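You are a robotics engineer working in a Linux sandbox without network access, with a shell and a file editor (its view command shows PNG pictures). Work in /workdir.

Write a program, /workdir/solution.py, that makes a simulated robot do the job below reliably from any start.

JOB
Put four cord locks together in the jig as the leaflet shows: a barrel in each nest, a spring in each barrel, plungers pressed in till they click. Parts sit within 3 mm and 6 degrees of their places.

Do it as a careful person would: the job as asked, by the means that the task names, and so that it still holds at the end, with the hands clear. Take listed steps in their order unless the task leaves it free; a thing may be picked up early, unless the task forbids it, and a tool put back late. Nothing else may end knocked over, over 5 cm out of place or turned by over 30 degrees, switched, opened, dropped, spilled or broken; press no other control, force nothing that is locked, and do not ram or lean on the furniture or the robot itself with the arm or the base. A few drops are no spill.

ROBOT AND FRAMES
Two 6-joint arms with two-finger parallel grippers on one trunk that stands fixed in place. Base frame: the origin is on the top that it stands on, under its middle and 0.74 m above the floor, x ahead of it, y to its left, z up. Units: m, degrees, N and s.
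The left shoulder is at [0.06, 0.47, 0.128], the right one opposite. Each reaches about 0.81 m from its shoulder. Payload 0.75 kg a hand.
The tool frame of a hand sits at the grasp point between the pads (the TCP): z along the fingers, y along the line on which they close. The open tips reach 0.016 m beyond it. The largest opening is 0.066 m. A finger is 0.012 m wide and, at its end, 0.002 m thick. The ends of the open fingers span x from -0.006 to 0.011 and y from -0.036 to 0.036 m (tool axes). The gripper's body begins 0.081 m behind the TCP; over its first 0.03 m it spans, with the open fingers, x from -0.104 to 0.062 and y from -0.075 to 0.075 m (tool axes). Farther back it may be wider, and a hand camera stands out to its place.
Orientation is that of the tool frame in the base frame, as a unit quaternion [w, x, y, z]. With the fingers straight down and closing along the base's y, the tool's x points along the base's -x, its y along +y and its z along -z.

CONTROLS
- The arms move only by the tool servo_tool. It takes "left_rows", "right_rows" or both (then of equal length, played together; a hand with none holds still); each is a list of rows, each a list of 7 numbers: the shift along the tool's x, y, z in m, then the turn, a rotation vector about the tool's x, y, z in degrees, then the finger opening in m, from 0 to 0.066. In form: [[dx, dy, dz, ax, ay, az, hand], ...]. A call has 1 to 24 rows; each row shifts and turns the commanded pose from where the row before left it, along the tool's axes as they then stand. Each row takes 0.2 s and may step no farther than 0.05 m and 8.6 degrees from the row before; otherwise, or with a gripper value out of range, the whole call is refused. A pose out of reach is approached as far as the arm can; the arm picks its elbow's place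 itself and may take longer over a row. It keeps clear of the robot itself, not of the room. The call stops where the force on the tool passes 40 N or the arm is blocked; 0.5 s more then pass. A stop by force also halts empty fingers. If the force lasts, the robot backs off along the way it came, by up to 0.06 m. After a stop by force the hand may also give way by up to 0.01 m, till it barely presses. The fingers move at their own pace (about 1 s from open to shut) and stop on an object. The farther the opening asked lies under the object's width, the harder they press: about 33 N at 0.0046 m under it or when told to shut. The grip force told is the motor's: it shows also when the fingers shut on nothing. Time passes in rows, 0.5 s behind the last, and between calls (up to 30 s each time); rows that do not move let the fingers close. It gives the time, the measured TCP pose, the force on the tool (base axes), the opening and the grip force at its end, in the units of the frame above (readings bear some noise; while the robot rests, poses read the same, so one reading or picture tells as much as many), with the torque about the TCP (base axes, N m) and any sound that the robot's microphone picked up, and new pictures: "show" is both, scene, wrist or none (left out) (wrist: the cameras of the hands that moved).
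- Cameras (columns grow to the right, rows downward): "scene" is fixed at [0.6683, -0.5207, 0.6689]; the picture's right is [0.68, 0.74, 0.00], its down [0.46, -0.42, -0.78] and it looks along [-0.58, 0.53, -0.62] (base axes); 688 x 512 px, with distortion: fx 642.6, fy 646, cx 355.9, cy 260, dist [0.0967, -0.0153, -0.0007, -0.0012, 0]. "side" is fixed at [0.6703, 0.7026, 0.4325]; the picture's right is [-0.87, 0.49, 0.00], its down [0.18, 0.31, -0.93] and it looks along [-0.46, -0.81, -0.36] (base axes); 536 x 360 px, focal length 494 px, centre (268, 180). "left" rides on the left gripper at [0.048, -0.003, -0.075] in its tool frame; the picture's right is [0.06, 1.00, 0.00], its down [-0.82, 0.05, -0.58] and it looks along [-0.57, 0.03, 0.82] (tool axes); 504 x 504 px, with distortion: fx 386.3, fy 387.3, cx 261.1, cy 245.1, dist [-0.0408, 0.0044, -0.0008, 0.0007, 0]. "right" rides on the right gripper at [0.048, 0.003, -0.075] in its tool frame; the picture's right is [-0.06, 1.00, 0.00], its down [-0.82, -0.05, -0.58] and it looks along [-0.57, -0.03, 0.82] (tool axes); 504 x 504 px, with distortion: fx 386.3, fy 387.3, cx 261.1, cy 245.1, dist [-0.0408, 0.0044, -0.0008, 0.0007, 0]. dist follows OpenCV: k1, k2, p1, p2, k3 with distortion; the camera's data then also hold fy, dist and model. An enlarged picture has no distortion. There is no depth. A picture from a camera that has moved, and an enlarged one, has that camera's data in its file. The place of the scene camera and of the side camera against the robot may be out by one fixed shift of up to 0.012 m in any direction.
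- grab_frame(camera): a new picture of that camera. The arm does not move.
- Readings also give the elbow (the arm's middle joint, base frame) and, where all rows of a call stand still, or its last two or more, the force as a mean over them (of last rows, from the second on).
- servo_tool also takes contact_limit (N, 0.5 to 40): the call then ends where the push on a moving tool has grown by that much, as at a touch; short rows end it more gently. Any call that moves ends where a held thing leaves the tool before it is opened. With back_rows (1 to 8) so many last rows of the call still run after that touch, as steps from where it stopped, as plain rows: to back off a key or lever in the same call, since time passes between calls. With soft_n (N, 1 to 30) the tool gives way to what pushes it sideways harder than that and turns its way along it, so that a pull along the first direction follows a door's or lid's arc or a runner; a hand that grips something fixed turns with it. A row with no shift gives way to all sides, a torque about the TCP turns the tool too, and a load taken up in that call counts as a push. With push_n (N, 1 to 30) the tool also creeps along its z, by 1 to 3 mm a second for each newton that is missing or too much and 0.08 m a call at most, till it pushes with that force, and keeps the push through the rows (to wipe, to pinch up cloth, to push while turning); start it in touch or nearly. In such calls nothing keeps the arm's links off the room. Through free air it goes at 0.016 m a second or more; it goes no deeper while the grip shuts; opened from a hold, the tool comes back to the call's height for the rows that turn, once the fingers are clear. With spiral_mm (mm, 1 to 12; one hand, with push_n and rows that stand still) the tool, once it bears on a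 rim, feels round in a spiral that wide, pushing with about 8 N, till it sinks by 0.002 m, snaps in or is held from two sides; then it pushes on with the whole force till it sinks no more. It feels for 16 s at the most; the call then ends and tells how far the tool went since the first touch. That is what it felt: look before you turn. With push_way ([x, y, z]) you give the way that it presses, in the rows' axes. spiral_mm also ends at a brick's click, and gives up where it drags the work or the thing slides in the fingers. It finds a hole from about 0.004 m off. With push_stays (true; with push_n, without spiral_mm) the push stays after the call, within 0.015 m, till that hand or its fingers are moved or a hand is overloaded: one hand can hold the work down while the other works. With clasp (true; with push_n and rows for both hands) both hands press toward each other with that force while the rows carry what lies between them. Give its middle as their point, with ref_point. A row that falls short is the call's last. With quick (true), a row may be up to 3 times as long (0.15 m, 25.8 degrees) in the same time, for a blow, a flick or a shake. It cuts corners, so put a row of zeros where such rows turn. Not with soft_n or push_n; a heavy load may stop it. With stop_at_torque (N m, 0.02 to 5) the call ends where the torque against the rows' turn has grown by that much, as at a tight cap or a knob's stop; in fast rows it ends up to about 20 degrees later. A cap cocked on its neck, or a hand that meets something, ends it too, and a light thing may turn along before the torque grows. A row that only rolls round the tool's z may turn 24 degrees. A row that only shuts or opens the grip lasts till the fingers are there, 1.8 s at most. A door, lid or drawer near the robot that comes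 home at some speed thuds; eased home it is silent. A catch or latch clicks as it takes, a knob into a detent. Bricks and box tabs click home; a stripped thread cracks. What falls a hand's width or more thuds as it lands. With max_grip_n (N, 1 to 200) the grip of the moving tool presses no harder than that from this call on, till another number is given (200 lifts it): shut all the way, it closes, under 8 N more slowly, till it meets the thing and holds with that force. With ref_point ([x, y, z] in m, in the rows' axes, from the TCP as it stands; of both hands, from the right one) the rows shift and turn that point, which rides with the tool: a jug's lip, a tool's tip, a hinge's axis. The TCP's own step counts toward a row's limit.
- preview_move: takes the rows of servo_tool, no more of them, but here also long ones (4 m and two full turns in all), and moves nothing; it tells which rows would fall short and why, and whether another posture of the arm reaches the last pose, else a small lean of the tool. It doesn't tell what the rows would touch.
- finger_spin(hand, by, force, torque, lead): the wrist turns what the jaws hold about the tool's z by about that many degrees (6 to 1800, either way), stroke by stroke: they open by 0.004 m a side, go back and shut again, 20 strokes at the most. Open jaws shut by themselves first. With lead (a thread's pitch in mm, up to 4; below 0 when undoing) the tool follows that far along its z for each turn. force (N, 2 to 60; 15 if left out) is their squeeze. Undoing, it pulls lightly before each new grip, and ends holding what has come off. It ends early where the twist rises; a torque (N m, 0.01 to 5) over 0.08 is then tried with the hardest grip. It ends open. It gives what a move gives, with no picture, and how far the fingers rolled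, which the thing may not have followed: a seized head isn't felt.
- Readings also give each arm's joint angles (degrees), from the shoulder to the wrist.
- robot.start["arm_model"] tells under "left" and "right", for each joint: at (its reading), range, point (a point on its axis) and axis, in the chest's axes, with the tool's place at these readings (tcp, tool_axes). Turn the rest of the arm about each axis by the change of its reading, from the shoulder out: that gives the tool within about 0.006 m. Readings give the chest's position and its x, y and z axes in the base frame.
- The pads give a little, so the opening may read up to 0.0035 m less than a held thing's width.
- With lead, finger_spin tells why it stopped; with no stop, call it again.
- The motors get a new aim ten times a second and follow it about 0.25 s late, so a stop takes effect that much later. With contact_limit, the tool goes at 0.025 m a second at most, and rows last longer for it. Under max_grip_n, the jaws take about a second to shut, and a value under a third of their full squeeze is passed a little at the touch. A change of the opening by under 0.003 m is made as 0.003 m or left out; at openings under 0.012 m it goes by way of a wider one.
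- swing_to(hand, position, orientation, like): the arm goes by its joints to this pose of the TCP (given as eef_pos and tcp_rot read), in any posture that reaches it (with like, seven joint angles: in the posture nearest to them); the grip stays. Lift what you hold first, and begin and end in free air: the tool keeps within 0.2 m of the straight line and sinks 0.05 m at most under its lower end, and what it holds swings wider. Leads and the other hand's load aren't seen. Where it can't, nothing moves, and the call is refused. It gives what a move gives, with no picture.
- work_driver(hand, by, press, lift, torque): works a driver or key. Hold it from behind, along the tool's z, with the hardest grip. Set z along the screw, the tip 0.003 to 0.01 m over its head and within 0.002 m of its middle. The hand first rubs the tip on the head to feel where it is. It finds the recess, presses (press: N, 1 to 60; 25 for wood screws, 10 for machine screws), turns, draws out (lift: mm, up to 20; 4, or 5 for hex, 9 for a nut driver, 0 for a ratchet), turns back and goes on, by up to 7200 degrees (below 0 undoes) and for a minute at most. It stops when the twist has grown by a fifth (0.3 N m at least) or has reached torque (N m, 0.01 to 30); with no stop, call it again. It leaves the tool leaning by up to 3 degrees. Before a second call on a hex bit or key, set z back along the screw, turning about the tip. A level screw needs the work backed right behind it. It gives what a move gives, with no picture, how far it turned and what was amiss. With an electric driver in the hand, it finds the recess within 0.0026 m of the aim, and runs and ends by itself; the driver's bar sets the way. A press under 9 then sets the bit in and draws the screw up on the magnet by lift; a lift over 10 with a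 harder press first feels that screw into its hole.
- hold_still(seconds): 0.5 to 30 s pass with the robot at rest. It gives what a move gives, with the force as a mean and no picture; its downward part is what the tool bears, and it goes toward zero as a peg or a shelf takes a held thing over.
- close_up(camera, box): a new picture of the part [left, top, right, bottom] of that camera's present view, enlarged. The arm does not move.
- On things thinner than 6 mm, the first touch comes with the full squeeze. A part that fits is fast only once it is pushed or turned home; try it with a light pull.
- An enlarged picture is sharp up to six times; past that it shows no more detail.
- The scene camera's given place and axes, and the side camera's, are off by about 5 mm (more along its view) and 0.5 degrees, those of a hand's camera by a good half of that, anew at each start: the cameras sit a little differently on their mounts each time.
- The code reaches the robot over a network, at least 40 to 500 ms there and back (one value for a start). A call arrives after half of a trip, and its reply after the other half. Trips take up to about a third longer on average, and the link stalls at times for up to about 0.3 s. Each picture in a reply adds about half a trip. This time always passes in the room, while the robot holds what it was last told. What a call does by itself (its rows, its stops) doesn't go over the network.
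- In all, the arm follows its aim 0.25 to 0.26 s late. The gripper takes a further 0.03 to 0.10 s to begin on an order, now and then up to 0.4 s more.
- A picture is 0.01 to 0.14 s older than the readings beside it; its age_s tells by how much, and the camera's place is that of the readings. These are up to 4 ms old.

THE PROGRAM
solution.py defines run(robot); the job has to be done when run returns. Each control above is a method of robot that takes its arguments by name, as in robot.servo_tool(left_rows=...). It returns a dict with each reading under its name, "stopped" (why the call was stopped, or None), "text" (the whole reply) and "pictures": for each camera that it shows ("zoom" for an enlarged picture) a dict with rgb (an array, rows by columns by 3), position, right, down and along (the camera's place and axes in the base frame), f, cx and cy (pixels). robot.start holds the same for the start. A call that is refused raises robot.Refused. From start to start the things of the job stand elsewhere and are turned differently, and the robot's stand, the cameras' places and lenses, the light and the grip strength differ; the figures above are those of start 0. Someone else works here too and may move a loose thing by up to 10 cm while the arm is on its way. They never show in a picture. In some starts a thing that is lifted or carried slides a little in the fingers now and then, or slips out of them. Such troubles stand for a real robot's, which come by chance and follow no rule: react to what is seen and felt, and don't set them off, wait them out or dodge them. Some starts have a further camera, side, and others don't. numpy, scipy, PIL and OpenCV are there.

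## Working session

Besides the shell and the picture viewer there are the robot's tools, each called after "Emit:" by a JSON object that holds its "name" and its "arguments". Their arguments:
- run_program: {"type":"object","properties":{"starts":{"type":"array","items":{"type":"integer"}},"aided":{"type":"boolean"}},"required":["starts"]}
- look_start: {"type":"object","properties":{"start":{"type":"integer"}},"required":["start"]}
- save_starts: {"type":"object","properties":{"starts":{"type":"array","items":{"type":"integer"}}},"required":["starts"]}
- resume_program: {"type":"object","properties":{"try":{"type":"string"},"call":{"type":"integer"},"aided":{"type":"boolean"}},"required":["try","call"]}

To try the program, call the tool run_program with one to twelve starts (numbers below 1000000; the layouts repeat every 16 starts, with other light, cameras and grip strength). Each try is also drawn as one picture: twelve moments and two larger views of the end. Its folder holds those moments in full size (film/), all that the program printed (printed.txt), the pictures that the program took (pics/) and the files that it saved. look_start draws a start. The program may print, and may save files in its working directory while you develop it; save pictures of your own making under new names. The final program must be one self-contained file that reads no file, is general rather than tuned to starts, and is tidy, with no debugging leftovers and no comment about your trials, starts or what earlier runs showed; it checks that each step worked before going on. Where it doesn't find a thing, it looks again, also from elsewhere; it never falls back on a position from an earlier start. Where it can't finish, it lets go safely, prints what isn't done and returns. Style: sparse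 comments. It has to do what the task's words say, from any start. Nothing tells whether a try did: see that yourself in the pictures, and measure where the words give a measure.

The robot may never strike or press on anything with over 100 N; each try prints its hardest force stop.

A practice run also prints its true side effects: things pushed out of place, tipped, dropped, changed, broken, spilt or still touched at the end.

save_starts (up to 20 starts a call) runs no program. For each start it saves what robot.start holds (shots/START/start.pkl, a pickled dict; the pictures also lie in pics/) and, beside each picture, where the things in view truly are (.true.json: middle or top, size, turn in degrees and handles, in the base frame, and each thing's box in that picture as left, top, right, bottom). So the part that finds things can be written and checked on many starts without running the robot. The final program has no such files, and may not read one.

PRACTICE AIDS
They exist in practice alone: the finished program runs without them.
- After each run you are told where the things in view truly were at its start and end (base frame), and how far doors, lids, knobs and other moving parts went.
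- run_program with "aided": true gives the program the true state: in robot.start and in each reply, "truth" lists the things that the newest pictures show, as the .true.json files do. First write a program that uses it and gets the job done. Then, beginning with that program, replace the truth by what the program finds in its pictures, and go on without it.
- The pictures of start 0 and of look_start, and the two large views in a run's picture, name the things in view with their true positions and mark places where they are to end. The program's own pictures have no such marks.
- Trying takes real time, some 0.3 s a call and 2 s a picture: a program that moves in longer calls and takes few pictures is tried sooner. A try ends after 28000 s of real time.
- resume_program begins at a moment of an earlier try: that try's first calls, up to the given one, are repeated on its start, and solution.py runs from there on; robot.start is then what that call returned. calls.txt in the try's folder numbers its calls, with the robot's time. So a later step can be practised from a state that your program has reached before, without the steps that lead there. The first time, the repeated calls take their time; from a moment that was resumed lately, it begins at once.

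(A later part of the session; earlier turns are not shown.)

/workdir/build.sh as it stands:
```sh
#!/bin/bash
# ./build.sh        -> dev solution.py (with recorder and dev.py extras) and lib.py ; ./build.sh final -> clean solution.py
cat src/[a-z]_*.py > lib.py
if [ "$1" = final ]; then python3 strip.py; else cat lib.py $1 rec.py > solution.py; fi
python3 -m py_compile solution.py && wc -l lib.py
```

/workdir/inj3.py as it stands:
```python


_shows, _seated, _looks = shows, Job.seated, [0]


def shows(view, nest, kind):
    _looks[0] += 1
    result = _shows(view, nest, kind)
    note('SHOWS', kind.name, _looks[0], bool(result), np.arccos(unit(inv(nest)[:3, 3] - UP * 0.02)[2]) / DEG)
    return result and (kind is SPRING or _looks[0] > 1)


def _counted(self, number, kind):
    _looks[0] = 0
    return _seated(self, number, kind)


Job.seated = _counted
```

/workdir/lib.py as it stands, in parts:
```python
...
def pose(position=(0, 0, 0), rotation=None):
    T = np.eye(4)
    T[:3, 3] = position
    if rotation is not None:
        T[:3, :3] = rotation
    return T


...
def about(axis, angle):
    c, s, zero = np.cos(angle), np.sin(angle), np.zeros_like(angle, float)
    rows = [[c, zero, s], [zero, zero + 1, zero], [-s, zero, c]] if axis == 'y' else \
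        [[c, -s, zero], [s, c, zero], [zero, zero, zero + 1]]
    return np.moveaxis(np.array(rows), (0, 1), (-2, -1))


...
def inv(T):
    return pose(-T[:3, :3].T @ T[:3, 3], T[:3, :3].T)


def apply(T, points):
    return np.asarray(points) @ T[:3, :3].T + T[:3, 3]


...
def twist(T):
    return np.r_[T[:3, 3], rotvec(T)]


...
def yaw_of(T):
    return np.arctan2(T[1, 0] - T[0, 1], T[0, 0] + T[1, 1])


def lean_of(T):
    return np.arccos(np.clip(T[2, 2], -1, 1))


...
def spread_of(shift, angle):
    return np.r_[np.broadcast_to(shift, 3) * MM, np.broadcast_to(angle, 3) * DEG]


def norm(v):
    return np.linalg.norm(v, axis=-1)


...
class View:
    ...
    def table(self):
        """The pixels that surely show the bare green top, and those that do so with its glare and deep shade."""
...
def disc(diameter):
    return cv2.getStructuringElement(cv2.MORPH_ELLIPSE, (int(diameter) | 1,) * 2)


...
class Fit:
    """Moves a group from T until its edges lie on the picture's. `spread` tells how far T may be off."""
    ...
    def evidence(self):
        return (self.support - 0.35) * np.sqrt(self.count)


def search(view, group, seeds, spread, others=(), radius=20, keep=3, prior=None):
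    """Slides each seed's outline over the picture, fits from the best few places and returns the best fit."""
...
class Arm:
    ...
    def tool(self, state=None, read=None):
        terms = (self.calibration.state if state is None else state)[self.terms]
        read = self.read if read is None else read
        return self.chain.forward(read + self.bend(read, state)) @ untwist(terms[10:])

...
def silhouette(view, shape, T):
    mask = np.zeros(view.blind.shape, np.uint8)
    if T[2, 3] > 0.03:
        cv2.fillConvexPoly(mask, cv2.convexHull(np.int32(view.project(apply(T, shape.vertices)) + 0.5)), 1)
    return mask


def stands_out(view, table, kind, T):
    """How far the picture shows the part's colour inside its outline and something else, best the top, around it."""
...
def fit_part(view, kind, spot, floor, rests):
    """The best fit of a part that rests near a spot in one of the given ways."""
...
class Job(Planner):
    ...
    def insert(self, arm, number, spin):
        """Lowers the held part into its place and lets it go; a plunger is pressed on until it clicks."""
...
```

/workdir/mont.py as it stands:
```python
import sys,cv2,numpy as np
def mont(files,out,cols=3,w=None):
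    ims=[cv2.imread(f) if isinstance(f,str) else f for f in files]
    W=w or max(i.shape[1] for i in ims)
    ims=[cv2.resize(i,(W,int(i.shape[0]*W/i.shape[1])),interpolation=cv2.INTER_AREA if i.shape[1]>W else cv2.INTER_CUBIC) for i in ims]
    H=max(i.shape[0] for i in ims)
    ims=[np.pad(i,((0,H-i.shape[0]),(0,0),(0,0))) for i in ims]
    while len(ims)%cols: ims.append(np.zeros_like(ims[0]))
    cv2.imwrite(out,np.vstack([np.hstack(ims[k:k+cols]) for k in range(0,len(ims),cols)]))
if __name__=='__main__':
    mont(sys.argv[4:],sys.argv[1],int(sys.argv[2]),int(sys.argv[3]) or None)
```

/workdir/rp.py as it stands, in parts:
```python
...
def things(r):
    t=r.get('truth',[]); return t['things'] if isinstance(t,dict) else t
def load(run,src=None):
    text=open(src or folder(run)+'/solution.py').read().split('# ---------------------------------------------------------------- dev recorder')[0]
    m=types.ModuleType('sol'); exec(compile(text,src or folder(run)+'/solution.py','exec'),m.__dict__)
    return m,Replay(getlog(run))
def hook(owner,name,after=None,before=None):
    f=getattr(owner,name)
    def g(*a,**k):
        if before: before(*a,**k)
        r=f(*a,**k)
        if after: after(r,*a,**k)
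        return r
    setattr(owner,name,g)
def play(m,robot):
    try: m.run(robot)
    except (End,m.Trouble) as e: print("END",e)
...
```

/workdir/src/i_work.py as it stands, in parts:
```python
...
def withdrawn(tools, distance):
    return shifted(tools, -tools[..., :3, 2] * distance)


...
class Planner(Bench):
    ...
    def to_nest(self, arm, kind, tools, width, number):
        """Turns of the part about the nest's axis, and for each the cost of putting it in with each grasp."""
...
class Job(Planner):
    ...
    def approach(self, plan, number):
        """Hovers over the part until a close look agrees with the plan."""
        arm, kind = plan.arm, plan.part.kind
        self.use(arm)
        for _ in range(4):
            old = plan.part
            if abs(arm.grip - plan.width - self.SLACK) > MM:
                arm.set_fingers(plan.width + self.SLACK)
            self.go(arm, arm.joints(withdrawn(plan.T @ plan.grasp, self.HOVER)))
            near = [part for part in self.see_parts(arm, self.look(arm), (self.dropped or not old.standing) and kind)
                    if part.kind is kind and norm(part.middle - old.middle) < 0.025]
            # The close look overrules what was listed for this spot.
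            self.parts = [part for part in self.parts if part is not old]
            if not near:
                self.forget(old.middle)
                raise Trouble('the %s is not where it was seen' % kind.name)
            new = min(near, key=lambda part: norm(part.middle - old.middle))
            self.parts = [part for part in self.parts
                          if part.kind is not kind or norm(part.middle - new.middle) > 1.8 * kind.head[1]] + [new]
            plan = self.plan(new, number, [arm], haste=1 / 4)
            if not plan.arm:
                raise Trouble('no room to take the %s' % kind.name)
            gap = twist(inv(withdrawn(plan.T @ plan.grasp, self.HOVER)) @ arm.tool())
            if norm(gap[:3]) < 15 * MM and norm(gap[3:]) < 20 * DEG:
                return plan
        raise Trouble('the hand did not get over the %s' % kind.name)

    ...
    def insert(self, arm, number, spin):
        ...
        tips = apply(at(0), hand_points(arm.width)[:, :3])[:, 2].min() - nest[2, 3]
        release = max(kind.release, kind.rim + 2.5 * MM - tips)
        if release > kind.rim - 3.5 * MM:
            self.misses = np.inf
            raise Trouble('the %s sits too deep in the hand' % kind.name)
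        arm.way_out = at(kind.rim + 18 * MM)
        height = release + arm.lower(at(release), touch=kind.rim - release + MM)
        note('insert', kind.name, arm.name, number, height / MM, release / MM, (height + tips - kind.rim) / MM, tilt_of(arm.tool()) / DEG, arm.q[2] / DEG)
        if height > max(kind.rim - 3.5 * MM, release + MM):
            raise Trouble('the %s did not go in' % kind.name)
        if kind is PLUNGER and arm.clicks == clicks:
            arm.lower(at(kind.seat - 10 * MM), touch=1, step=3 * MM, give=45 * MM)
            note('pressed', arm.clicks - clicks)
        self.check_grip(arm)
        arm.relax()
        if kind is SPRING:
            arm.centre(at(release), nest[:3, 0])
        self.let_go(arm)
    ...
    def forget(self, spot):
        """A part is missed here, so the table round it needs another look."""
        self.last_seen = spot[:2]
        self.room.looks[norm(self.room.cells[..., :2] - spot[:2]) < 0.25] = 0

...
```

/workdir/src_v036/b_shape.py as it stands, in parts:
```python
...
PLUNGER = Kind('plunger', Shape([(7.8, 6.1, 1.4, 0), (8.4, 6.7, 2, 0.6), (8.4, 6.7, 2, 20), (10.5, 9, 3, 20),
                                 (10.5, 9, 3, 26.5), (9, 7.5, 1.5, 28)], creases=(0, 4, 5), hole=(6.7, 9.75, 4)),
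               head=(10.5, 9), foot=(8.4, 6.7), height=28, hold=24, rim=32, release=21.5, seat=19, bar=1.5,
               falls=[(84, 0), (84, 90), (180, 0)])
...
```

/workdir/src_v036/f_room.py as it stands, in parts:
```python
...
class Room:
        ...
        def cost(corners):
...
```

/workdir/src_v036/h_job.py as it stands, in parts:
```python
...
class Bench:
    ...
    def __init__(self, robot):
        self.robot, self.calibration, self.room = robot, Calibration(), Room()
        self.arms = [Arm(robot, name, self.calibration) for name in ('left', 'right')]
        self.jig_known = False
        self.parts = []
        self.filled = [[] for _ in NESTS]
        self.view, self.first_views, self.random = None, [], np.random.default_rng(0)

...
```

View /workdir/tmp/o.png

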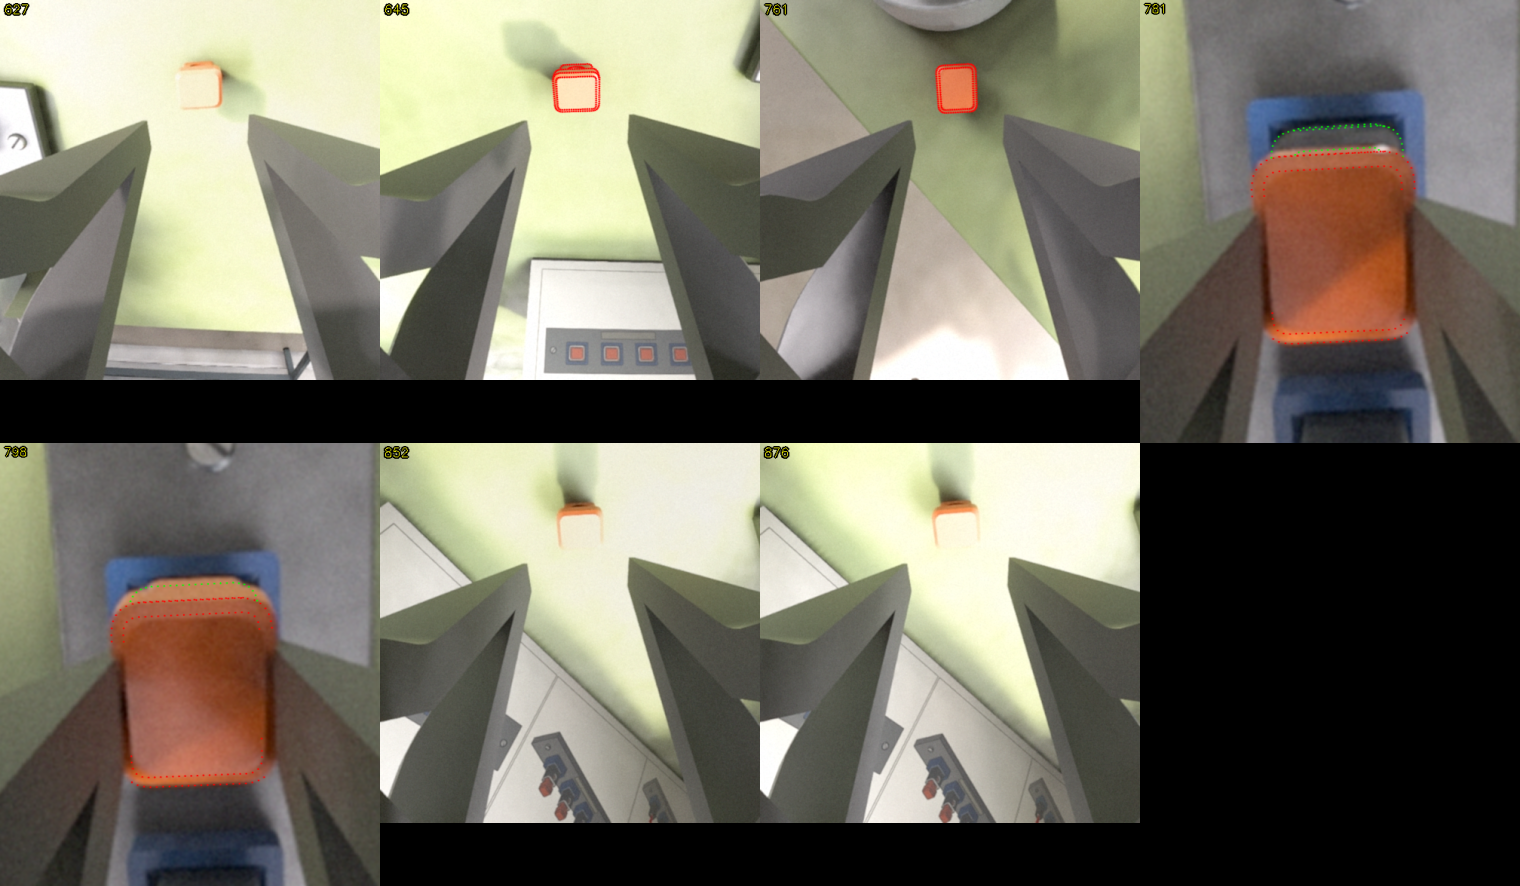

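```bash
cd /workdir; cat > tmp/gl.py <<'EOF'
from rp import *
sys.path.insert(0,'tmp'); from jfit import mk,m
for d in pickle.load(open('tmp/p2002.pkl','rb')):
    v=mk(d); table=np.unpackbits(d['table']).reshape(504,504); k=m.PLUNGER
    spot=m.apply(d['old'],k.middle)
    f=m.fit_part(v,k,spot,0,k.rests[:1])
    if not f: print(d['n'],None); continue
    T=v.pose@f.T
    body=m.silhouette(v,k.shape,f.T)>0; ar=(cv2.dilate(body.astype(np.uint8),m.disc(27))>0)&~(cv2.dilate(body.astype(np.uint8),m.disc(10))>0)&(v.blind==0)
    print(d['n'],d['found'],'sup %.2f ev %.2f out %.2f bar %.2f'%(f.support,f.evidence(),m.stands_out(v,table,k,f.T),k.bar),np.round(m.apply(T,k.middle)*1000),np.round(m.yaw_of(T)/m.DEG),'in',np.median(v.rgb[body],0),'around',np.median(v.rgb[ar],0),'tone r-g %.2f %.2f r-b %.2f %.2f'%(np.median((v.tone[...,0]-v.tone[...,1])[body]),np.median((v.tone[...,0]-v.tone[...,1])[ar]),np.median((v.tone[...,0]-v.tone[...,2])[body]),np.median((v.tone[...,0]-v.tone[...,2])[ar])),'table %.2f %.2f'%(table[body].mean(),table[ar].mean()))
EOF
./py tmp/gl.py; cat runs/0{17,18,23,27,35,36,38,39}_*/notes.txt | grep -E "^insert plunger|^pressed|^TROUBLE" | awk '/^insert plunger/{h=$5; getline; k=($1=="pressed")?"pressed"$2:$1; b=int(h); n[b" "k]++} END{for(x in n) print x,n[x]}' | sort -n; grep -n barred src/*.py | head -20
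```

```text
517 2 sup 0.64 ev 3.41 out 1.36 bar 1.50 [ 234. -162.   16.] 109.0 in [254. 168. 110.] around [193. 200. 133.] tone r-g 0.34 -0.06 r-b 0.68 0.28 table 0.01 1.00
569 1 sup 0.74 ev 4.63 out 1.36 bar 1.50 [  47. -127.   14.] 89.0 in [253. 207. 178.] around [159. 161. 141.] tone r-g 0.16 -0.04 r-b 0.27 0.06 table 0.00 0.91
616 0 sup 0.56 ev 2.54 out 0.24 bar 1.50 [ 160. -183.   15.] 98.0 in [255. 254. 213.] around [252. 253. 210.] tone r-g -0.01 -0.02 r-b 0.13 0.13 table 0.70 1.00
627 0 sup 0.56 ev 2.58 out 0.28 bar 1.50 [ 160. -183.   14.] 98.0 in [247. 236. 197.] around [240. 241. 193.] tone r-g 0.01 -0.04 r-b 0.14 0.12 table 0.66 0.99
645 1 sup 0.58 ev 2.74 out 1.37 bar 1.50 [ 160. -183.   14.] 98.0 in [254. 223. 176.] around [232. 236. 174.] tone r-g 0.08 -0.06 r-b 0.26 0.18 table 0.05 0.99
761 1 sup 0.73 ev 3.95 out 1.40 bar 1.50 [-45. -63.  14.] 53.0 in [224. 107.  62.] around [81. 82. 59.] tone r-g 0.64 -0.03 r-b 1.05 0.22 table 0.00 1.00
852 0 sup 0.58 ev 2.78 out 0.39 bar 1.50 [ 227. -142.   14.] 150.0 in [238. 229. 198.] around [235. 235. 196.] tone r-g 0.02 -0.02 r-b 0.13 0.12 table 0.58 0.93
876 0 sup 0.58 ev 2.79 out 0.36 bar 1.50 [ 227. -143.   14.] 150.0 in [254. 246. 210.] around [253. 253. 211.] tone r-g 0.01 -0.01 r-b 0.14 0.13 table 0.61 0.92
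884 0 sup 0.58 ev 2.71 out 0.40 bar 1.50 [ 227. -143.   14.] 150.0 in [244. 234. 200.] around [241. 241. 201.] tone r-g 0.02 -0.02 r-b 0.15 0.13 table 0.58 0.92
895 0 sup 0.57 ev 2.69 out 0.36 bar 1.50 [ 227. -143.   14.] 150.0 in [254. 249. 213.] around [254. 254. 213.] tone r-g 0.00 -0.01 r-b 0.14 0.13 table 0.62 0.93
920 0 sup 0.58 ev 2.82 out 0.38 bar 1.50 [ 227. -143.   14.] 150.0 in [235. 225. 192.] around [232. 232. 192.] tone r-g 0.02 -0.02 r-b 0.15 0.13 table 0.59 0.92
928 0 sup 0.44 ev 1.06 out 0.26 bar 1.50 [ 230. -142.   14.] 60.0 in [254. 247. 211.] around [253. 252. 206.] tone r-g 0.01 -0.01 r-b 0.14 0.14 table 0.66 0.86
19 pressed1 8
20 pressed0 1
20 pressed1 69
21 pressed0 1
21 pressed1 153
22 pressed1 47
27 pressed0 1
28 TROUBLE 1
29 TROUBLE 4
30 TROUBLE 4
31 TROUBLE 14
32 TROUBLE 7
src/e_arm.py:82:        self.clicks, self.barred, self.astray, self.way_out = 0, [], False, None
src/e_arm.py:138:                self.barred.append(self.q)
src/e_arm.py:157:                self.barred.append(read + self.bend(read))
src/f_room.py:81:        for q in arm.barred:
src/h_job.py:105:                if np.abs(arm.barred[-1] - q).max() < 3 * DEG:
src/i_work.py:171:            arm.barred.append(arm.joints(tool))
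```

```bash
cd /workdir && cat src/c_view.py | sed -n 1,211p
```

```text
# ---------------------------------------------------------------- pictures

def balanced(rgb):
    """The log of a picture's colours, with its cast taken out by the hue of the green top. White stays white."""
    tone = cv2.GaussianBlur(np.log(rgb.astype(np.float32) + 20), (0, 0), 0.6)
    red, green, blue = cv2.split(cv2.blur(tone, (5, 5))[::3, ::3])
    top = green - (red + blue) / 2 > 0.1
    warmth = np.clip(np.median((red - green)[top]) + 0.06, -0.2, 0.2) if top.mean() > 0.02 else 0
    share = np.clip((np.log(275) - tone.min(2, keepdims=True)) / 0.3, 0, 1).astype(np.float32)
    return tone + share * np.float32([-warmth, 0, warmth])


class View:
    """One picture with its lens and the camera's pose."""
    BORDER = 60

    def __init__(self, picture):
        self.rgb = np.asarray(picture['rgb'], np.uint8)
        self.pose = pose(picture['position'], Rotation.from_matrix(
            np.array([picture['right'], picture['down'], picture['along']]).T).as_matrix())
        self.f = np.array([picture['f'], picture.get('fy', picture['f'])], float)
        self.centre = np.array([picture['cx'], picture['cy']], float) - 0.5
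        self.dist = np.array(picture.get('dist', np.zeros(5)), float)
        self.size = np.array(self.rgb.shape[1::-1])
        self.tone = balanced(self.rgb)
        self.blind = np.zeros(self.rgb.shape[:2], np.uint8)

    def ridges(self):
        """For eight directions, where the picture has an edge across that direction."""
        dx, dy = (cv2.Sobel(self.tone, cv2.CV_32F, *order, scale=1.4 / 8) for order in ((1, 0), (0, 1)))
        maps = []
        for angle in np.arange(8) * np.pi / 8:
            slope = (dx * np.float32(np.cos(angle)) + dy * np.float32(np.sin(angle))) ** 2
            slope = slope[..., 0] + slope[..., 1] + slope[..., 2]
            clear = slope / (slope + 0.08 ** 2) * (self.blind == 0)
            maps.append(np.pad(cv2.GaussianBlur(clear, (0, 0), 1.2) - cv2.GaussianBlur(clear, (0, 0), 5), self.BORDER))
        return maps

    def table(self):
        """The pixels that surely show the bare green top, and those that do so with its glare and deep shade."""
        tone = cv2.GaussianBlur(self.tone, (0, 0), 1.2)
        red, green, blue = np.moveaxis(tone, 2, 0)
        tint, greenish = green - (red + blue) / 2, (green > red - 0.03) & (green >= blue) & (self.blind == 0)
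        likely = greenish & (tint > 0.08)
        if likely.mean() < 0.02:
            return likely & False, likely & False
        sure = likely & (tint > 0.5 * np.median(tint[likely])) & (green > np.median(green[likely]) - 0.7)
        smooth = greenish & ((tint > 0.015) | (self.rgb[..., 1] > 245)) \
            & (norm(np.concatenate(np.gradient(tone, axis=(0, 1)), axis=2)) < 0.043)
        count, patches = cv2.connectedComponents(cv2.morphologyEx(smooth.astype(np.uint8), cv2.MORPH_OPEN, disc(7)))
        joined = np.bincount(patches[sure], minlength=count) > 0.15 * np.bincount(patches.ravel(), minlength=count)
        return sure, sure | (joined[patches] & (patches > 0))

    def slim(self):
        """A copy that keeps only what mapping needs."""
        view = copy.copy(self)
        view.table, view.rgb, view.tone, view.ridges = self.table, None, None, None
        return view

    def project(self, points):
        """Pixels of points given in the camera's frame."""
        x, y = np.clip(points[:, :2] / np.maximum(points[:, 2:], 1e-4), -1.6, 1.6).T
        k1, k2, p1, p2, k3 = self.dist
        r2 = x * x + y * y
        gain = 1 + r2 * (k1 + r2 * (k2 + r2 * k3))
        return np.c_[x * gain + 2 * p1 * x * y + p2 * (r2 + 2 * x * x),
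                     y * gain + 2 * p2 * x * y + p1 * (r2 + 2 * y * y)] * self.f + self.centre

    def rays(self, pixels):
        matrix = np.array([[self.f[0], 0, self.centre[0]], [0, self.f[1], self.centre[1]], [0, 0, 1]])
        flat = cv2.undistortPoints(np.array(pixels, float).reshape(-1, 1, 2), matrix, self.dist)[:, 0]
        return np.c_[flat, np.ones(len(flat))]

    def on_plane(self, pixels, height):
        rays = self.rays(pixels) @ self.pose[:3, :3].T
        return self.pose[:3, 3] + rays * (height - self.pose[2, 3]) / np.minimum(rays[:, 2:], -0.05)

    def mask_fingers(self, tool, opening):
        self.blind = np.zeros_like(self.blind)
        for outer, tip, inner in self.project(apply(tool, finger_lines(opening).reshape(-1, 3))).reshape(2, 3, 2, 2):
            ends = [line[0] + 1000 * unit(line[1] - line[0]) for line in (inner, outer)]
            cv2.fillPoly(self.blind, [np.array([outer[0], *tip, *ends], np.int32)], 1)
        self.blind = cv2.dilate(self.blind, np.ones((7, 7), np.uint8))
        for stale in ('ridges', 'table'):
            self.__dict__.pop(stale, None)

    def sees(self, pixels, margin=3):
        inside = ((pixels >= margin) & (pixels <= self.size - 1 - margin)).all(1)
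        col, row = np.clip(np.round(pixels).astype(int), 0, self.size - 1).T
        return inside & (self.blind[row, col] == 0)


def sample(image, pixels):
    pixels = pixels.astype(np.float32)
    return cv2.remap(image, pixels[..., 0], pixels[..., 1], cv2.INTER_LINEAR, borderMode=cv2.BORDER_REPLICATE)


def disc(diameter):
    return cv2.getStructuringElement(cv2.MORPH_ELLIPSE, (int(diameter) | 1,) * 2)


class Outline:
    """Points on the visible edges of a rigid group [(shape, place in the group)] standing at T in the camera."""

    def __init__(self, view, group, T, others=(), spacing=4.0):
        points, along, edge = [], [], []
        for number, (shape, place) in enumerate(group):
            ids = shape.edges(inv(T @ place)[:3, 3])
            start, end = apply(place, shape.start[ids]), apply(place, shape.end[ids])
            length = norm(view.project(apply(T, end)) - view.project(apply(T, start)))
            count = np.minimum(np.round(length / spacing + 0.2), 60).astype(int)
            which = np.repeat(np.arange(len(ids)), count)
            share = (np.arange(len(which)) - np.repeat(np.cumsum(count) - count, count) + 0.5) / count[which]
            points.append(start[which] + share[:, None] * (end - start)[which])
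            along.append(unit(end - start)[which])
            edge.append(ids[which] + 10000 * number)
        points, along, edge = np.concatenate(points), np.concatenate(along), np.concatenate(edge)
        seen = apply(T, points)
        keep = view.sees(view.project(seen)) & (seen[:, 2] > 0.02)
        for shape, at in [(shape, T @ place) for shape, place in group] + list(others):
            pixels, cover = view.project(seen), view.project(apply(at, shape.vertices))
            near = keep & ((pixels >= cover.min(0) - 1) & (pixels <= cover.max(0) + 1)).all(1)
            if near.any():
                keep[near] = ~shape.hides(apply(inv(at), seen[near]), inv(at)[:3, 3])
        self.view, self.points, self.along, self.edge = view, points[keep], along[keep], edge[keep]

    def pixels(self, T):
        return self.view.project(apply(T, self.points))

    def normals(self, T):
        step = unit(self.view.project(apply(T, self.points + self.along * 1e-4)) - self.pixels(T))
        return np.c_[step[:, 1], -step[:, 0]]

    def slopes(self, T, offsets):
        """Contrast across each point at the given offsets, averaged with its neighbours on the same edge."""
        pixels, normals = self.pixels(T), self.normals(T)
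        spots = pixels[:, None] + offsets[None, :, None] * normals[:, None]
        slope = sample(self.view.tone, spots + 0.7 * normals[:, None]) - \
            sample(self.view.tone, spots - 0.7 * normals[:, None])
        total, count = slope.copy(), np.ones(len(slope))
        for k in (-2, -1, 1, 2):
            same = np.roll(self.edge, k) == self.edge
            total[same] += np.roll(slope, k, axis=0)[same]
            count += same
        return norm(total) / count[:, None]

    def jacobian(self, T):
        pixels, normals = self.pixels(T), self.normals(T)
        return np.stack([np.einsum('nj,nj->n', self.pixels(T @ untwist(step)) - pixels, normals)
                         for step in np.eye(6) * 1e-5], axis=1) / 1e-5

    def misses(self, T, reach):
        """For each point the offset to the likeliest edge in the picture, and how clear that edge is."""
        offsets = np.arange(-reach - 1, reach + 1.01, 0.5)
        slope = self.slopes(T, offsets)
        inner = slope[:, 1:-1]
        peak = (inner >= slope[:, :-2]) & (inner > slope[:, 2:])
        worth = peak * inner / (inner + 0.15) * np.exp(-0.5 * (offsets[1:-1] / (0.6 * reach)) ** 2)
        best = worth.argmax(1) + 1
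        low, mid, high = (slope[np.arange(len(slope)), best + k] for k in (-1, 0, 1))
        miss = offsets[best] + 0.25 * np.clip((high - low) / np.maximum(2 * mid - low - high, 1e-6), -2, 2)
        return miss, (worth.max(1) > 0) * mid ** 2 / (mid ** 2 + 0.06 ** 2)


class Fit:
    """Moves a group from T until its edges lie on the picture's. `spread` tells how far T may be off."""

    def __init__(self, view, group, T, spread, others=(), reaches=(8, 6, 4, 3, 2, 2), prior=None):
        prior = T if prior is None else prior
        stiffness = np.diag(np.asarray(spread, float) ** -2)
        self.T, self.support, self.count, self.cov = T, 0.0, 0, np.linalg.inv(stiffness)
        for reach in reaches:
            outline = Outline(view, group, T, others)
            if len(outline.points) < 12:
                return
            miss, clear = outline.misses(T, reach)
            J, off, step = outline.jacobian(T), twist(inv(prior) @ T), np.zeros(6)
            for width in np.linspace(0.6, 0.25, 5) * reach:
                weight = clear / (1 + ((miss - J @ step) / width) ** 2) ** 2 / (0.6 * reach) ** 2
                normal = J.T @ (J * weight[:, None]) + stiffness
                step = np.linalg.solve(normal, J.T @ (weight * miss) - stiffness @ off)
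            T = T @ untwist(step)
        self.T, self.count, self.cov = T, len(miss), np.linalg.inv(normal)
        self.support = float(np.mean(clear * np.exp(-0.5 * ((miss - J @ step) / 0.7) ** 2)))

    def evidence(self):
        return (self.support - 0.35) * np.sqrt(self.count)


def search(view, group, seeds, spread, others=(), radius=20, keep=3, prior=None):
    """Slides each seed's outline over the picture, fits from the best few places and returns the best fit."""
    found, width = [], 2 * radius + 1
    for T in seeds:
        outline = Outline(view, group, T, others)
        if len(outline.points) < 12:
            continue
        normals = outline.normals(T)
        ways = np.round(np.arctan2(normals[:, 1], normals[:, 0]) / (np.pi / 8)).astype(int) % 8
        corners = np.round(outline.pixels(T)).astype(int) + View.BORDER - radius
        score = sum(view.ridges[way][row:row + width, col:col + width] for way, (col, row) in zip(ways, corners))
        depth = apply(T, outline.points)[:, 2].mean()
        for row, col in np.argwhere((score == ndimage.maximum_filter(score, 7)) & (score >= 0.6 * score.max())):
            shift = np.r_[(np.array([col, row]) - radius) / view.f * depth, 0]
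            found.append((score[row, col] / (len(ways) + 10), shifted(T, shift), T if prior is None else prior))
    found.sort(key=lambda entry: -entry[0])
    fits = [Fit(view, group, start, spread, others, prior=centre) for _, start, centre in found[:keep]]
    return max(fits, key=Fit.evidence, default=None)
```

```bash
cd /workdir && cat > tmp/ld3.py <<'EOF'
from rp import *
# in-hand candidates at each see_load of a retry (and the truth)
for run in sys.argv[1:]:
    m,robot=load(run); m.note=lambda *a:None
    def before(s,arm,view):
        if s.misses<2 or sys._getframe(2).f_code.co_name!='insert' or arm.load is m.SPRING: return
        MM,DEG=m.MM,m.DEG
        down = -arm.tool()[2, :3]
        pad = m.inv(arm.mount) @ m.pose(m.PAD, m.about('y', np.arctan2(down[0], down[2])))
        group = [(arm.load.shape, m.inv(arm.mount @ pad) @ arm.hold)]
        kept = m.Fit(view, group, pad, m.spread_of((1.5, 0.7, 1), (0.7, 0.8, 0.7)))
        slid = [m.search(view, group, [pad @ m.pose((0, 0, slide * MM), m.about('y', tilt * DEG)) for slide in (-2, 2, 6)],
                       m.spread_of((3, 0.7, 4), (1, 12 if tilt else 1, 1)), radius=30, keep=2, prior=pad) for tilt in range(-24, 25, 6)]
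        tr=[t for t in things(robot.last) if arm.load.name in t['name'] and m.norm(np.array(t['centre'])-arm.tool()[:3,3])<0.035]
        out=[]
        for f in [kept]+[f for f in slid if f]:
            mv=m.twist(m.inv(pad)@f.T); out.append('%+.0f/%.1fmm:%.1f(lean %.0f)'%(mv[4]/DEG,m.norm(mv[:3])/MM,f.evidence(),m.lean_of(view.pose@f.T@group[0][1])/DEG))
        print(run,robot.n,arm.load.name,'hid %.2f'%arm.tool()[2,0],'true tilt',[t.get('tilt') for t in tr],' '.join(dict.fromkeys(out)),flush=True)
    hook(m.Job,'see_load',before=before)
    def stop(r,*a):
        pass
    try: play(m,robot)
    except Exception as e: print('ERR',e)
EOF
grep -lE "(barrel|plunger) did not go in" runs/0{27,35,36,38,39}_*/notes.txt; (./py tmp/ld3.py 039_start2002 027_start1025 > tmp/l1.txt 2>&1 &  ./py tmp/ld3.py 027_start1052 036_start8 > tmp/l2.txt 2>&1; wait); cat tmp/l1.txt tmp/l2.txt | cut -c1-260
```

```text
runs/027_start1025/notes.txt
runs/027_start1033/notes.txt
runs/027_start1052/notes.txt
runs/027_start38/notes.txt
runs/036_start8/notes.txt
runs/038_start1006/notes.txt
runs/039_start2002/notes.txt
runs/039_start8/notes.txt
039_start2002 798 plunger hid 0.32 true tilt [11] -0/1.2mm:2.7(lean 0) -19/1.4mm:1.7(lean 19) -0/1.6mm:2.7(lean 0) +11/1.4mm:3.3(lean 11) +17/1.1mm:1.9(lean 17) +22/1.3mm:1.3(lean 23)
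039_start2002 826 plunger hid 0.32 true tilt [30] -0/0.6mm:-0.7(lean 0) -0/3.3mm:0.5(lean 0) -3/5.7mm:1.4(lean 3) -3/3.5mm:0.8(lean 3) -0/5.8mm:0.8(lean 0) +18/3.4mm:0.9(lean 18) +18/3.4mm:1.0(lean 18) +27/2.4mm:2.5(lean 27) +29/4.6mm:4.2(lean 29)
Stopped: no plunger could be put into nest 1
Not done: the plunger in nest 1
027_start1025 595 plunger hid 0.24 true tilt [3] +0/0.1mm:3.7(lean 0) +0/0.2mm:3.7(lean 1) +0/0.2mm:3.6(lean 0) +0/0.2mm:3.7(lean 0) +9/0.9mm:1.3(lean 10) +17/3.9mm:0.9(lean 17) +23/1.4mm:1.8(lean 23)
027_start1025 610 plunger hid 0.23 true tilt [6] +0/0.3mm:2.4(lean 0) -1/0.4mm:2.0(lean 1) -1/0.3mm:2.1(lean 1) -1/0.4mm:2.1(lean 1) -0/0.3mm:2.0(lean 0) +5/1.3mm:1.2(lean 5) +10/2.3mm:1.1(lean 10) +17/0.5mm:1.3(lean 17) +20/3.2mm:2.0(lean 20)
All four cord locks are put together.
027_start1052 577 plunger hid 0.15 true tilt [7] +0/0.4mm:0.9(lean 1) -7/0.7mm:4.1(lean 7) -6/1.1mm:3.5(lean 5) -7/0.7mm:4.0(lean 7) +0/1.5mm:1.8(lean 1) +8/3.2mm:1.8(lean 8) +9/4.0mm:1.9(lean 9) +19/4.4mm:1.5(lean 19) +19/4.4mm:1.4(lean 19)
027_start1052 580 plunger hid 0.26 true tilt [0] +0/0.2mm:4.4(lean 0) -7/2.9mm:2.8(lean 7) -20/3.0mm:3.3(lean 20) +2/1.0mm:3.9(lean 2) +0/0.3mm:4.4(lean 0) +1/0.9mm:4.0(lean 1) +10/1.2mm:3.2(lean 10) +15/3.1mm:2.5(lean 15) +20/6.0mm:2.7(lean 20)
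All four cord locks are put together.
036_start8 207 barrel hid 0.36 true tilt [2] -1/1.3mm:2.5(lean 1) -24/5.5mm:2.8(lean 24) -16/6.9mm:3.7(lean 16) +4/4.9mm:3.3(lean 4) +1/5.7mm:3.7(lean 1) -1/6.3mm:3.3(lean 1) +12/1.6mm:3.3(lean 12) +15/2.3mm:2.0(lean 15) +22/9.7mm:1.5(lean 22)
All four cord locks are put together.
```

```bash
cd /workdir && cat > tmp/hid.py <<'EOF'
from rp import *
from scipy.spatial.transform import Rotation
import os
rows=[]
for r in '017 018 023 027 035 036 038 039'.split():
    for d in sorted(glob.glob('runs/%s_*'%r)):
        if not os.path.exists(d+'/log.pkl') or d[5:] in('027_start1033',): continue
        log=pickle.load(open(d+'/log.pkl','rb')); L=None; cur={}
        for n,(c,k,rep) in enumerate(log):
            if isinstance(rep,str): continue
            if 'left_eef_pos' in rep: L=rep
            for h in('left','right'):
                p=np.array(L[h+'_eef_pos']); o=L[h+'_opening']
                held=0.0105<o<0.0237
                if not held and h in cur: rows.append((d[5:],*cur.pop(h)))
                if held and abs(p[0]-0.125)<0.03 and -0.1<p[1]<0.15:
                    if c=='grab_frame' and k['camera']==h and p[2]<0.115 and h not in cur:
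                        w,x,y,z=L[h+'_tcp_rot']; R=Rotation.from_quat([x,y,z,w]).as_matrix()
                        cur[h]=[np.degrees(np.arcsin(R[2,0])),'spring' if o<0.013 else 'barrel' if n<len(log)*0.55 and o>0.019 else 'plunger',0,False,p[2]]
                    if h in cur:
                        e=cur[h]
                        if p[2]<e[4]-0.016 and not e[3]: e[2]+=1; e[3]=True
                        if p[2]>e[4]-0.005: e[3]=False
pickle.dump(rows,open('tmp/hid.pkl','wb'))
for kind in('barrel','spring','plunger'):
    R=np.array([(r[1],r[3]) for r in rows if r[2]==kind])
    print(kind,' | '.join('%d..%d: %d/%d'%(lo,hi,((R[:,0]>=lo)&(R[:,0]<hi)&(R[:,1]>1)).sum(),((R[:,0]>=lo)&(R[:,0]<hi)).sum()) for lo,hi in((-45,-20),(-20,-12),(-12,-4),(-4,4),(4,12),(12,20),(20,45))))
print([(r[0],round(r[1]),r[2],r[3]) for r in rows if r[3]>1])
EOF
./py tmp/hid.py
```

```text
barrel -45..-20: 1/15 | -20..-12: 2/53 | -12..-4: 0/24 | -4..4: 0/104 | 4..12: 0/27 | 12..20: 0/13 | 20..45: 3/52
spring -45..-20: 0/20 | -20..-12: 0/79 | -12..-4: 0/81 | -4..4: 0/69 | 4..12: 0/12 | 12..20: 0/14 | 20..45: 0/8
plunger -45..-20: 0/38 | -20..-12: 1/60 | -12..-4: 1/54 | -4..4: 3/76 | 4..12: 1/24 | 12..20: 2/17 | 20..45: 0/5
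[('017_start25', 21, 'barrel', 2), ('018_start19', -15, 'plunger', 2), ('018_start23', -15, 'barrel', 2), ('018_start34', -14, 'barrel', 2), ('018_start50', -2, 'plunger', 2), ('023_start32', -23, 'barrel', 2), ('023_start44', 32, 'barrel', 2), ('023_start44', -8, 'plunger', 2), ('027_start1052', 8, 'plunger', 2), ('027_start38', 14, 'plunger', 3), ('036_start8', 22, 'barrel', 2), ('038_start1006', -2, 'plunger', 2), ('039_start2002', 15, 'plunger', 2), ('039_start8', 1, 'plunger', 2)]
```

```bash
cd /workdir && python3 - <<'EOF'
p='src/i_work.py'; s=open(p).read()
def rep(old,new):
    global s
    assert s.count(old)==1,old
    s=s.replace(old,new)
rep('''        if height > max(kind.rim - 3.5 * MM, release + MM):
            raise Trouble''','''        if height > (release + 3 * MM if kind is PLUNGER else max(kind.rim - 3.5 * MM, release + MM)):
            # A miss turns a plunger in the fingers, and a camera that looks along it cannot tell how far.
            self.misses += 2 * (kind is PLUNGER and arm.tool()[2, 0] > 0.1)
            raise Trouble''')
rep('''                cost[some] += np.minimum(self.to_nest(arm, part.kind, held, width, number)[1].min(0), detour) \\
''','''                eyes = (withdrawn(T @ held, self.HOVER) @ arm.mount)[:, :3, 3]
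                cost[some] += np.minimum(self.to_nest(arm, part.kind, held, width, number)[1].min(0), detour) \\
                    + sum(4 * np.exp(-(norm(eyes - eye) / 0.05) ** 2) for eye in self.blind_spots) \\
''')
rep('''            if not near:
                self.forget(old.middle)
''','''            if not near:
                # Glare may have hidden it, so the next look comes from another side.
                self.blind_spots.append(self.view.pose[:3, 3])
                self.forget(old.middle)
''')
open(p,'w').write(s)
p='src/h_job.py'; s=open(p).read()
rep('''        self.parts = []
''','''        self.parts, self.blind_spots = [], []
''')
open(p,'w').write(s)
EOF
./build.sh inj3.py && grep -n "release\|rim" src/b_shape.py && sed -n 60,120p src/f_room.py
```

```text
1824 lib.py
94:    and above the jig's plate the rim that it enters, its foot when it is let go and its foot at the end.
98:    def __init__(self, name, shape, head, foot, height, hold, rim, release, seat, bar, falls):
100:        self.height, self.hold, self.rim, self.release, self.seat = np.array([height, hold, rim, release, seat]) * MM
114:              head=(12, 10.5), foot=(12, 10.5), height=32, hold=22, rim=11.6, release=0.5, seat=0, bar=1.48,
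118:              head=(6.3, 6.3), foot=(6.3, 6.3), height=16, hold=13.5, rim=32, release=23.5, seat=3, bar=1.6,
122:               head=(10.5, 9), foot=(8.4, 6.7), height=28, hold=24, rim=32, release=21.5, seat=19, bar=1.5,
    def beside(points, posts):
        """How far each point is from the nearest of some upright cylinders: x, y, radius, height."""
        x, y, z = np.moveaxis(points, -1, 0)
        return np.min([np.maximum(np.hypot(x - a, y - b) - radius, z - height) for a, b, radius, height in posts], axis=0)

    def clearance(self, arm, qs, points, posts):
        """Per set of joints, the room to spare (m) for the given points of the hand and for the joints."""
        qs = np.asarray(qs)
        at = carried(arm.chain.forward(qs), points)
        x, y, z = np.moveaxis(at, -1, 0)
        # Something tall, like the leaflet, leans away from the robot; its sides are upright.
        foot = np.stack([x - np.sign(x - arm.chain.shoulder[0]) * z / self.STEEP, y], axis=-1)
        gap = np.minimum(z, np.maximum(-np.minimum(self.depth(at), self.depth(foot)), z - self.TALL))
        gap = np.minimum.reduce([gap, self.SIDE - np.abs(y), self.beside(at, self.TRUNK + list(posts))])
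        base, axis, radius = self.MAST
        gap = np.minimum(gap, norm(np.cross(at - base, axis)) - radius)
        read = qs - arm.bend(qs)
        spread = carried(arm.chain.forward(read), self.OPEN_HAND) * (1, arm.side, 1)
        own = np.minimum((norm(spread[:, :, None] - self.BALLS[:, :3]) - self.BALLS[:, 3]).min(2),
                         self.beside(spread, self.TRUNK[:2]) + MM) - self.OPEN_HAND[:, 3]
        limits = np.minimum(read - self.LOW, self.HIGH - read).min(1)
        for q in arm.barred:
            limits = np.minimum(limits, np.abs(qs - q).max(1) - 3 * DEG)
        # An upper arm that leans back sweeps the space behind the shoulder, which no camera shows.
        back, heading = np.maximum(11 * DEG - qs[:, 1], 0), -arm.side * qs[:, 0]
        behind = (0.32 * np.sin(back) + 0.02) * np.sin(heading) + 0.03 * np.abs(np.cos(heading))
        return np.minimum.reduce([(gap - points[..., 3]).min(1), own.min(1), np.where(limits < 0, 0.3 * limits, 1),
                                  self.BEHIND - behind])

    def route(self, arm, goal, points, posts):
        """Corners of a clear path in joint space from where the arm is."""
        start, random = arm.q, self.random
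        ends = self.clearance(arm, [start, goal], points, posts)

        def cost(corners):
            legs = [np.linspace(a, b, int(np.abs((b - a) / arm.PACE).max() * 2.5) + 2)
                    for a, b in zip([start, *corners], corners)]
            qs = np.concatenate(legs)
            tips = arm.chain.forward(qs)[:, :3, 3]
            wanted = np.minimum.reduce([np.full(len(qs), 12 * MM), ends[0] + 0.15 * norm(tips - tips[0]),
                                        ends[1] + 0.15 * norm(tips - tips[-1])])
            room = self.clearance(arm, qs, points, posts)
            short = (wanted - room).max()
            return len(qs) / 100 + max(short, 0) / MM, short, room.min()

        best = [goal]
        score, short, least = cost(best)
        for attempt in range(400):
            if short < 0.5 * MM and (attempt == 0 or attempt > 80):
                break
            corners = start + np.sort(random.uniform(0, 1, 2))[:, None] * (goal - start)
            if len(best) > 1:
                corners += (best[:-1] - corners) * random.choice((0, 0.8, 1))
            stray = random.normal(size=(2, 6)) * (10, 10, 12, 3, 10, 25) * DEG * random.choice((0.1, 0.3, 0.6, 1.5))
            corners = [*(corners + stray), goal]
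            trial = cost(corners)
            if trial[0] < score:
                best, (score, short, least) = corners, trial
        if least < min(ends[0], 0) - 2 * MM:
            raise Trouble('no clear way for the %s arm' % arm.name)
        return best
```

```bash
cd /workdir && python3 - <<'EOF'
p='src/i_work.py'; s=open(p).read()
old='''        if height > (release + 3 * MM if kind is PLUNGER else max(kind.rim - 3.5 * MM, release + MM)):
'''
new='''        highest = release + 3 * MM if kind is PLUNGER else max(kind.rim - 3.5 * MM, release + MM)
        if height > highest and arm.clicks == clicks:
'''
assert s.count(old)==1
open(p,'w').write(s.replace(old,new))
EOF
./build.sh inj3.py; for f in $(grep -l "^pressed 0" runs/0{17,18,23,27,35,36,38,39}_*/notes.txt); do echo $f; grep -vE "  lower|   jig|SHOWS|   load" $f | grep -B3 -A5 "^pressed 0" | cut -c1-110 | head -12; done
```

```text
1825 lib.py
runs/023_start40/notes.txt
fill plunger 3 [10.41  6.42  8.6   6.01]
grip plunger right 0.0165 0.018 24.8206 [-0.16 -0.94 -0.92  0.26  0.31  0.33]
insert plunger right 3 21.2043 21.5 6.6865 24.1239 58.0888
pressed 0
TROUBLE the jig is not seen
TROUBLE the jig is not seen
   seated plunger 0.7446 136
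fill plunger 2 [7.23 3.47 5.37]
grip plunger right 0.0165 0.018 8.666 [-0.5   0.27  0.29  0.12 -0.15 -0.01]
runs/027_start38/notes.txt
fill plunger 3 [0.32]
grip plunger left 0.0196 0.021 0.3528 [-0.94 -0.32 -0.89  0.04 -0.1  -0.01]
insert plunger left 3 27.8539 21.5 16.6825 0.7997 95.5059
pressed 0
   seated plunger 0.4109 105
   seated plunger 0.4748 148
   seated plunger 0.5448 135
   seated plunger 0.461 150
GONE plunger 3
runs/038_start1033/notes.txt
fill plunger 3 [6.35 5.98 6.37 6.25]
grip plunger right 0.0166 0.018 24.9978 [-0.29 -2.4  -1.34  0.41  0.33  0.03]
insert plunger right 3 20.845 21.5 7.3336 24.867 60.1167
pressed 0
   seated plunger 0.7332 147
   seated plunger 0.7589 69
fill plunger 2 [3.33 3.69 3.88]
grip plunger right 0.0 0.018 16.4338 [ 0.03  1.96  0.64 -0.43 -0.11 -0.49]
TROUBLE the grip missed the plunger
```

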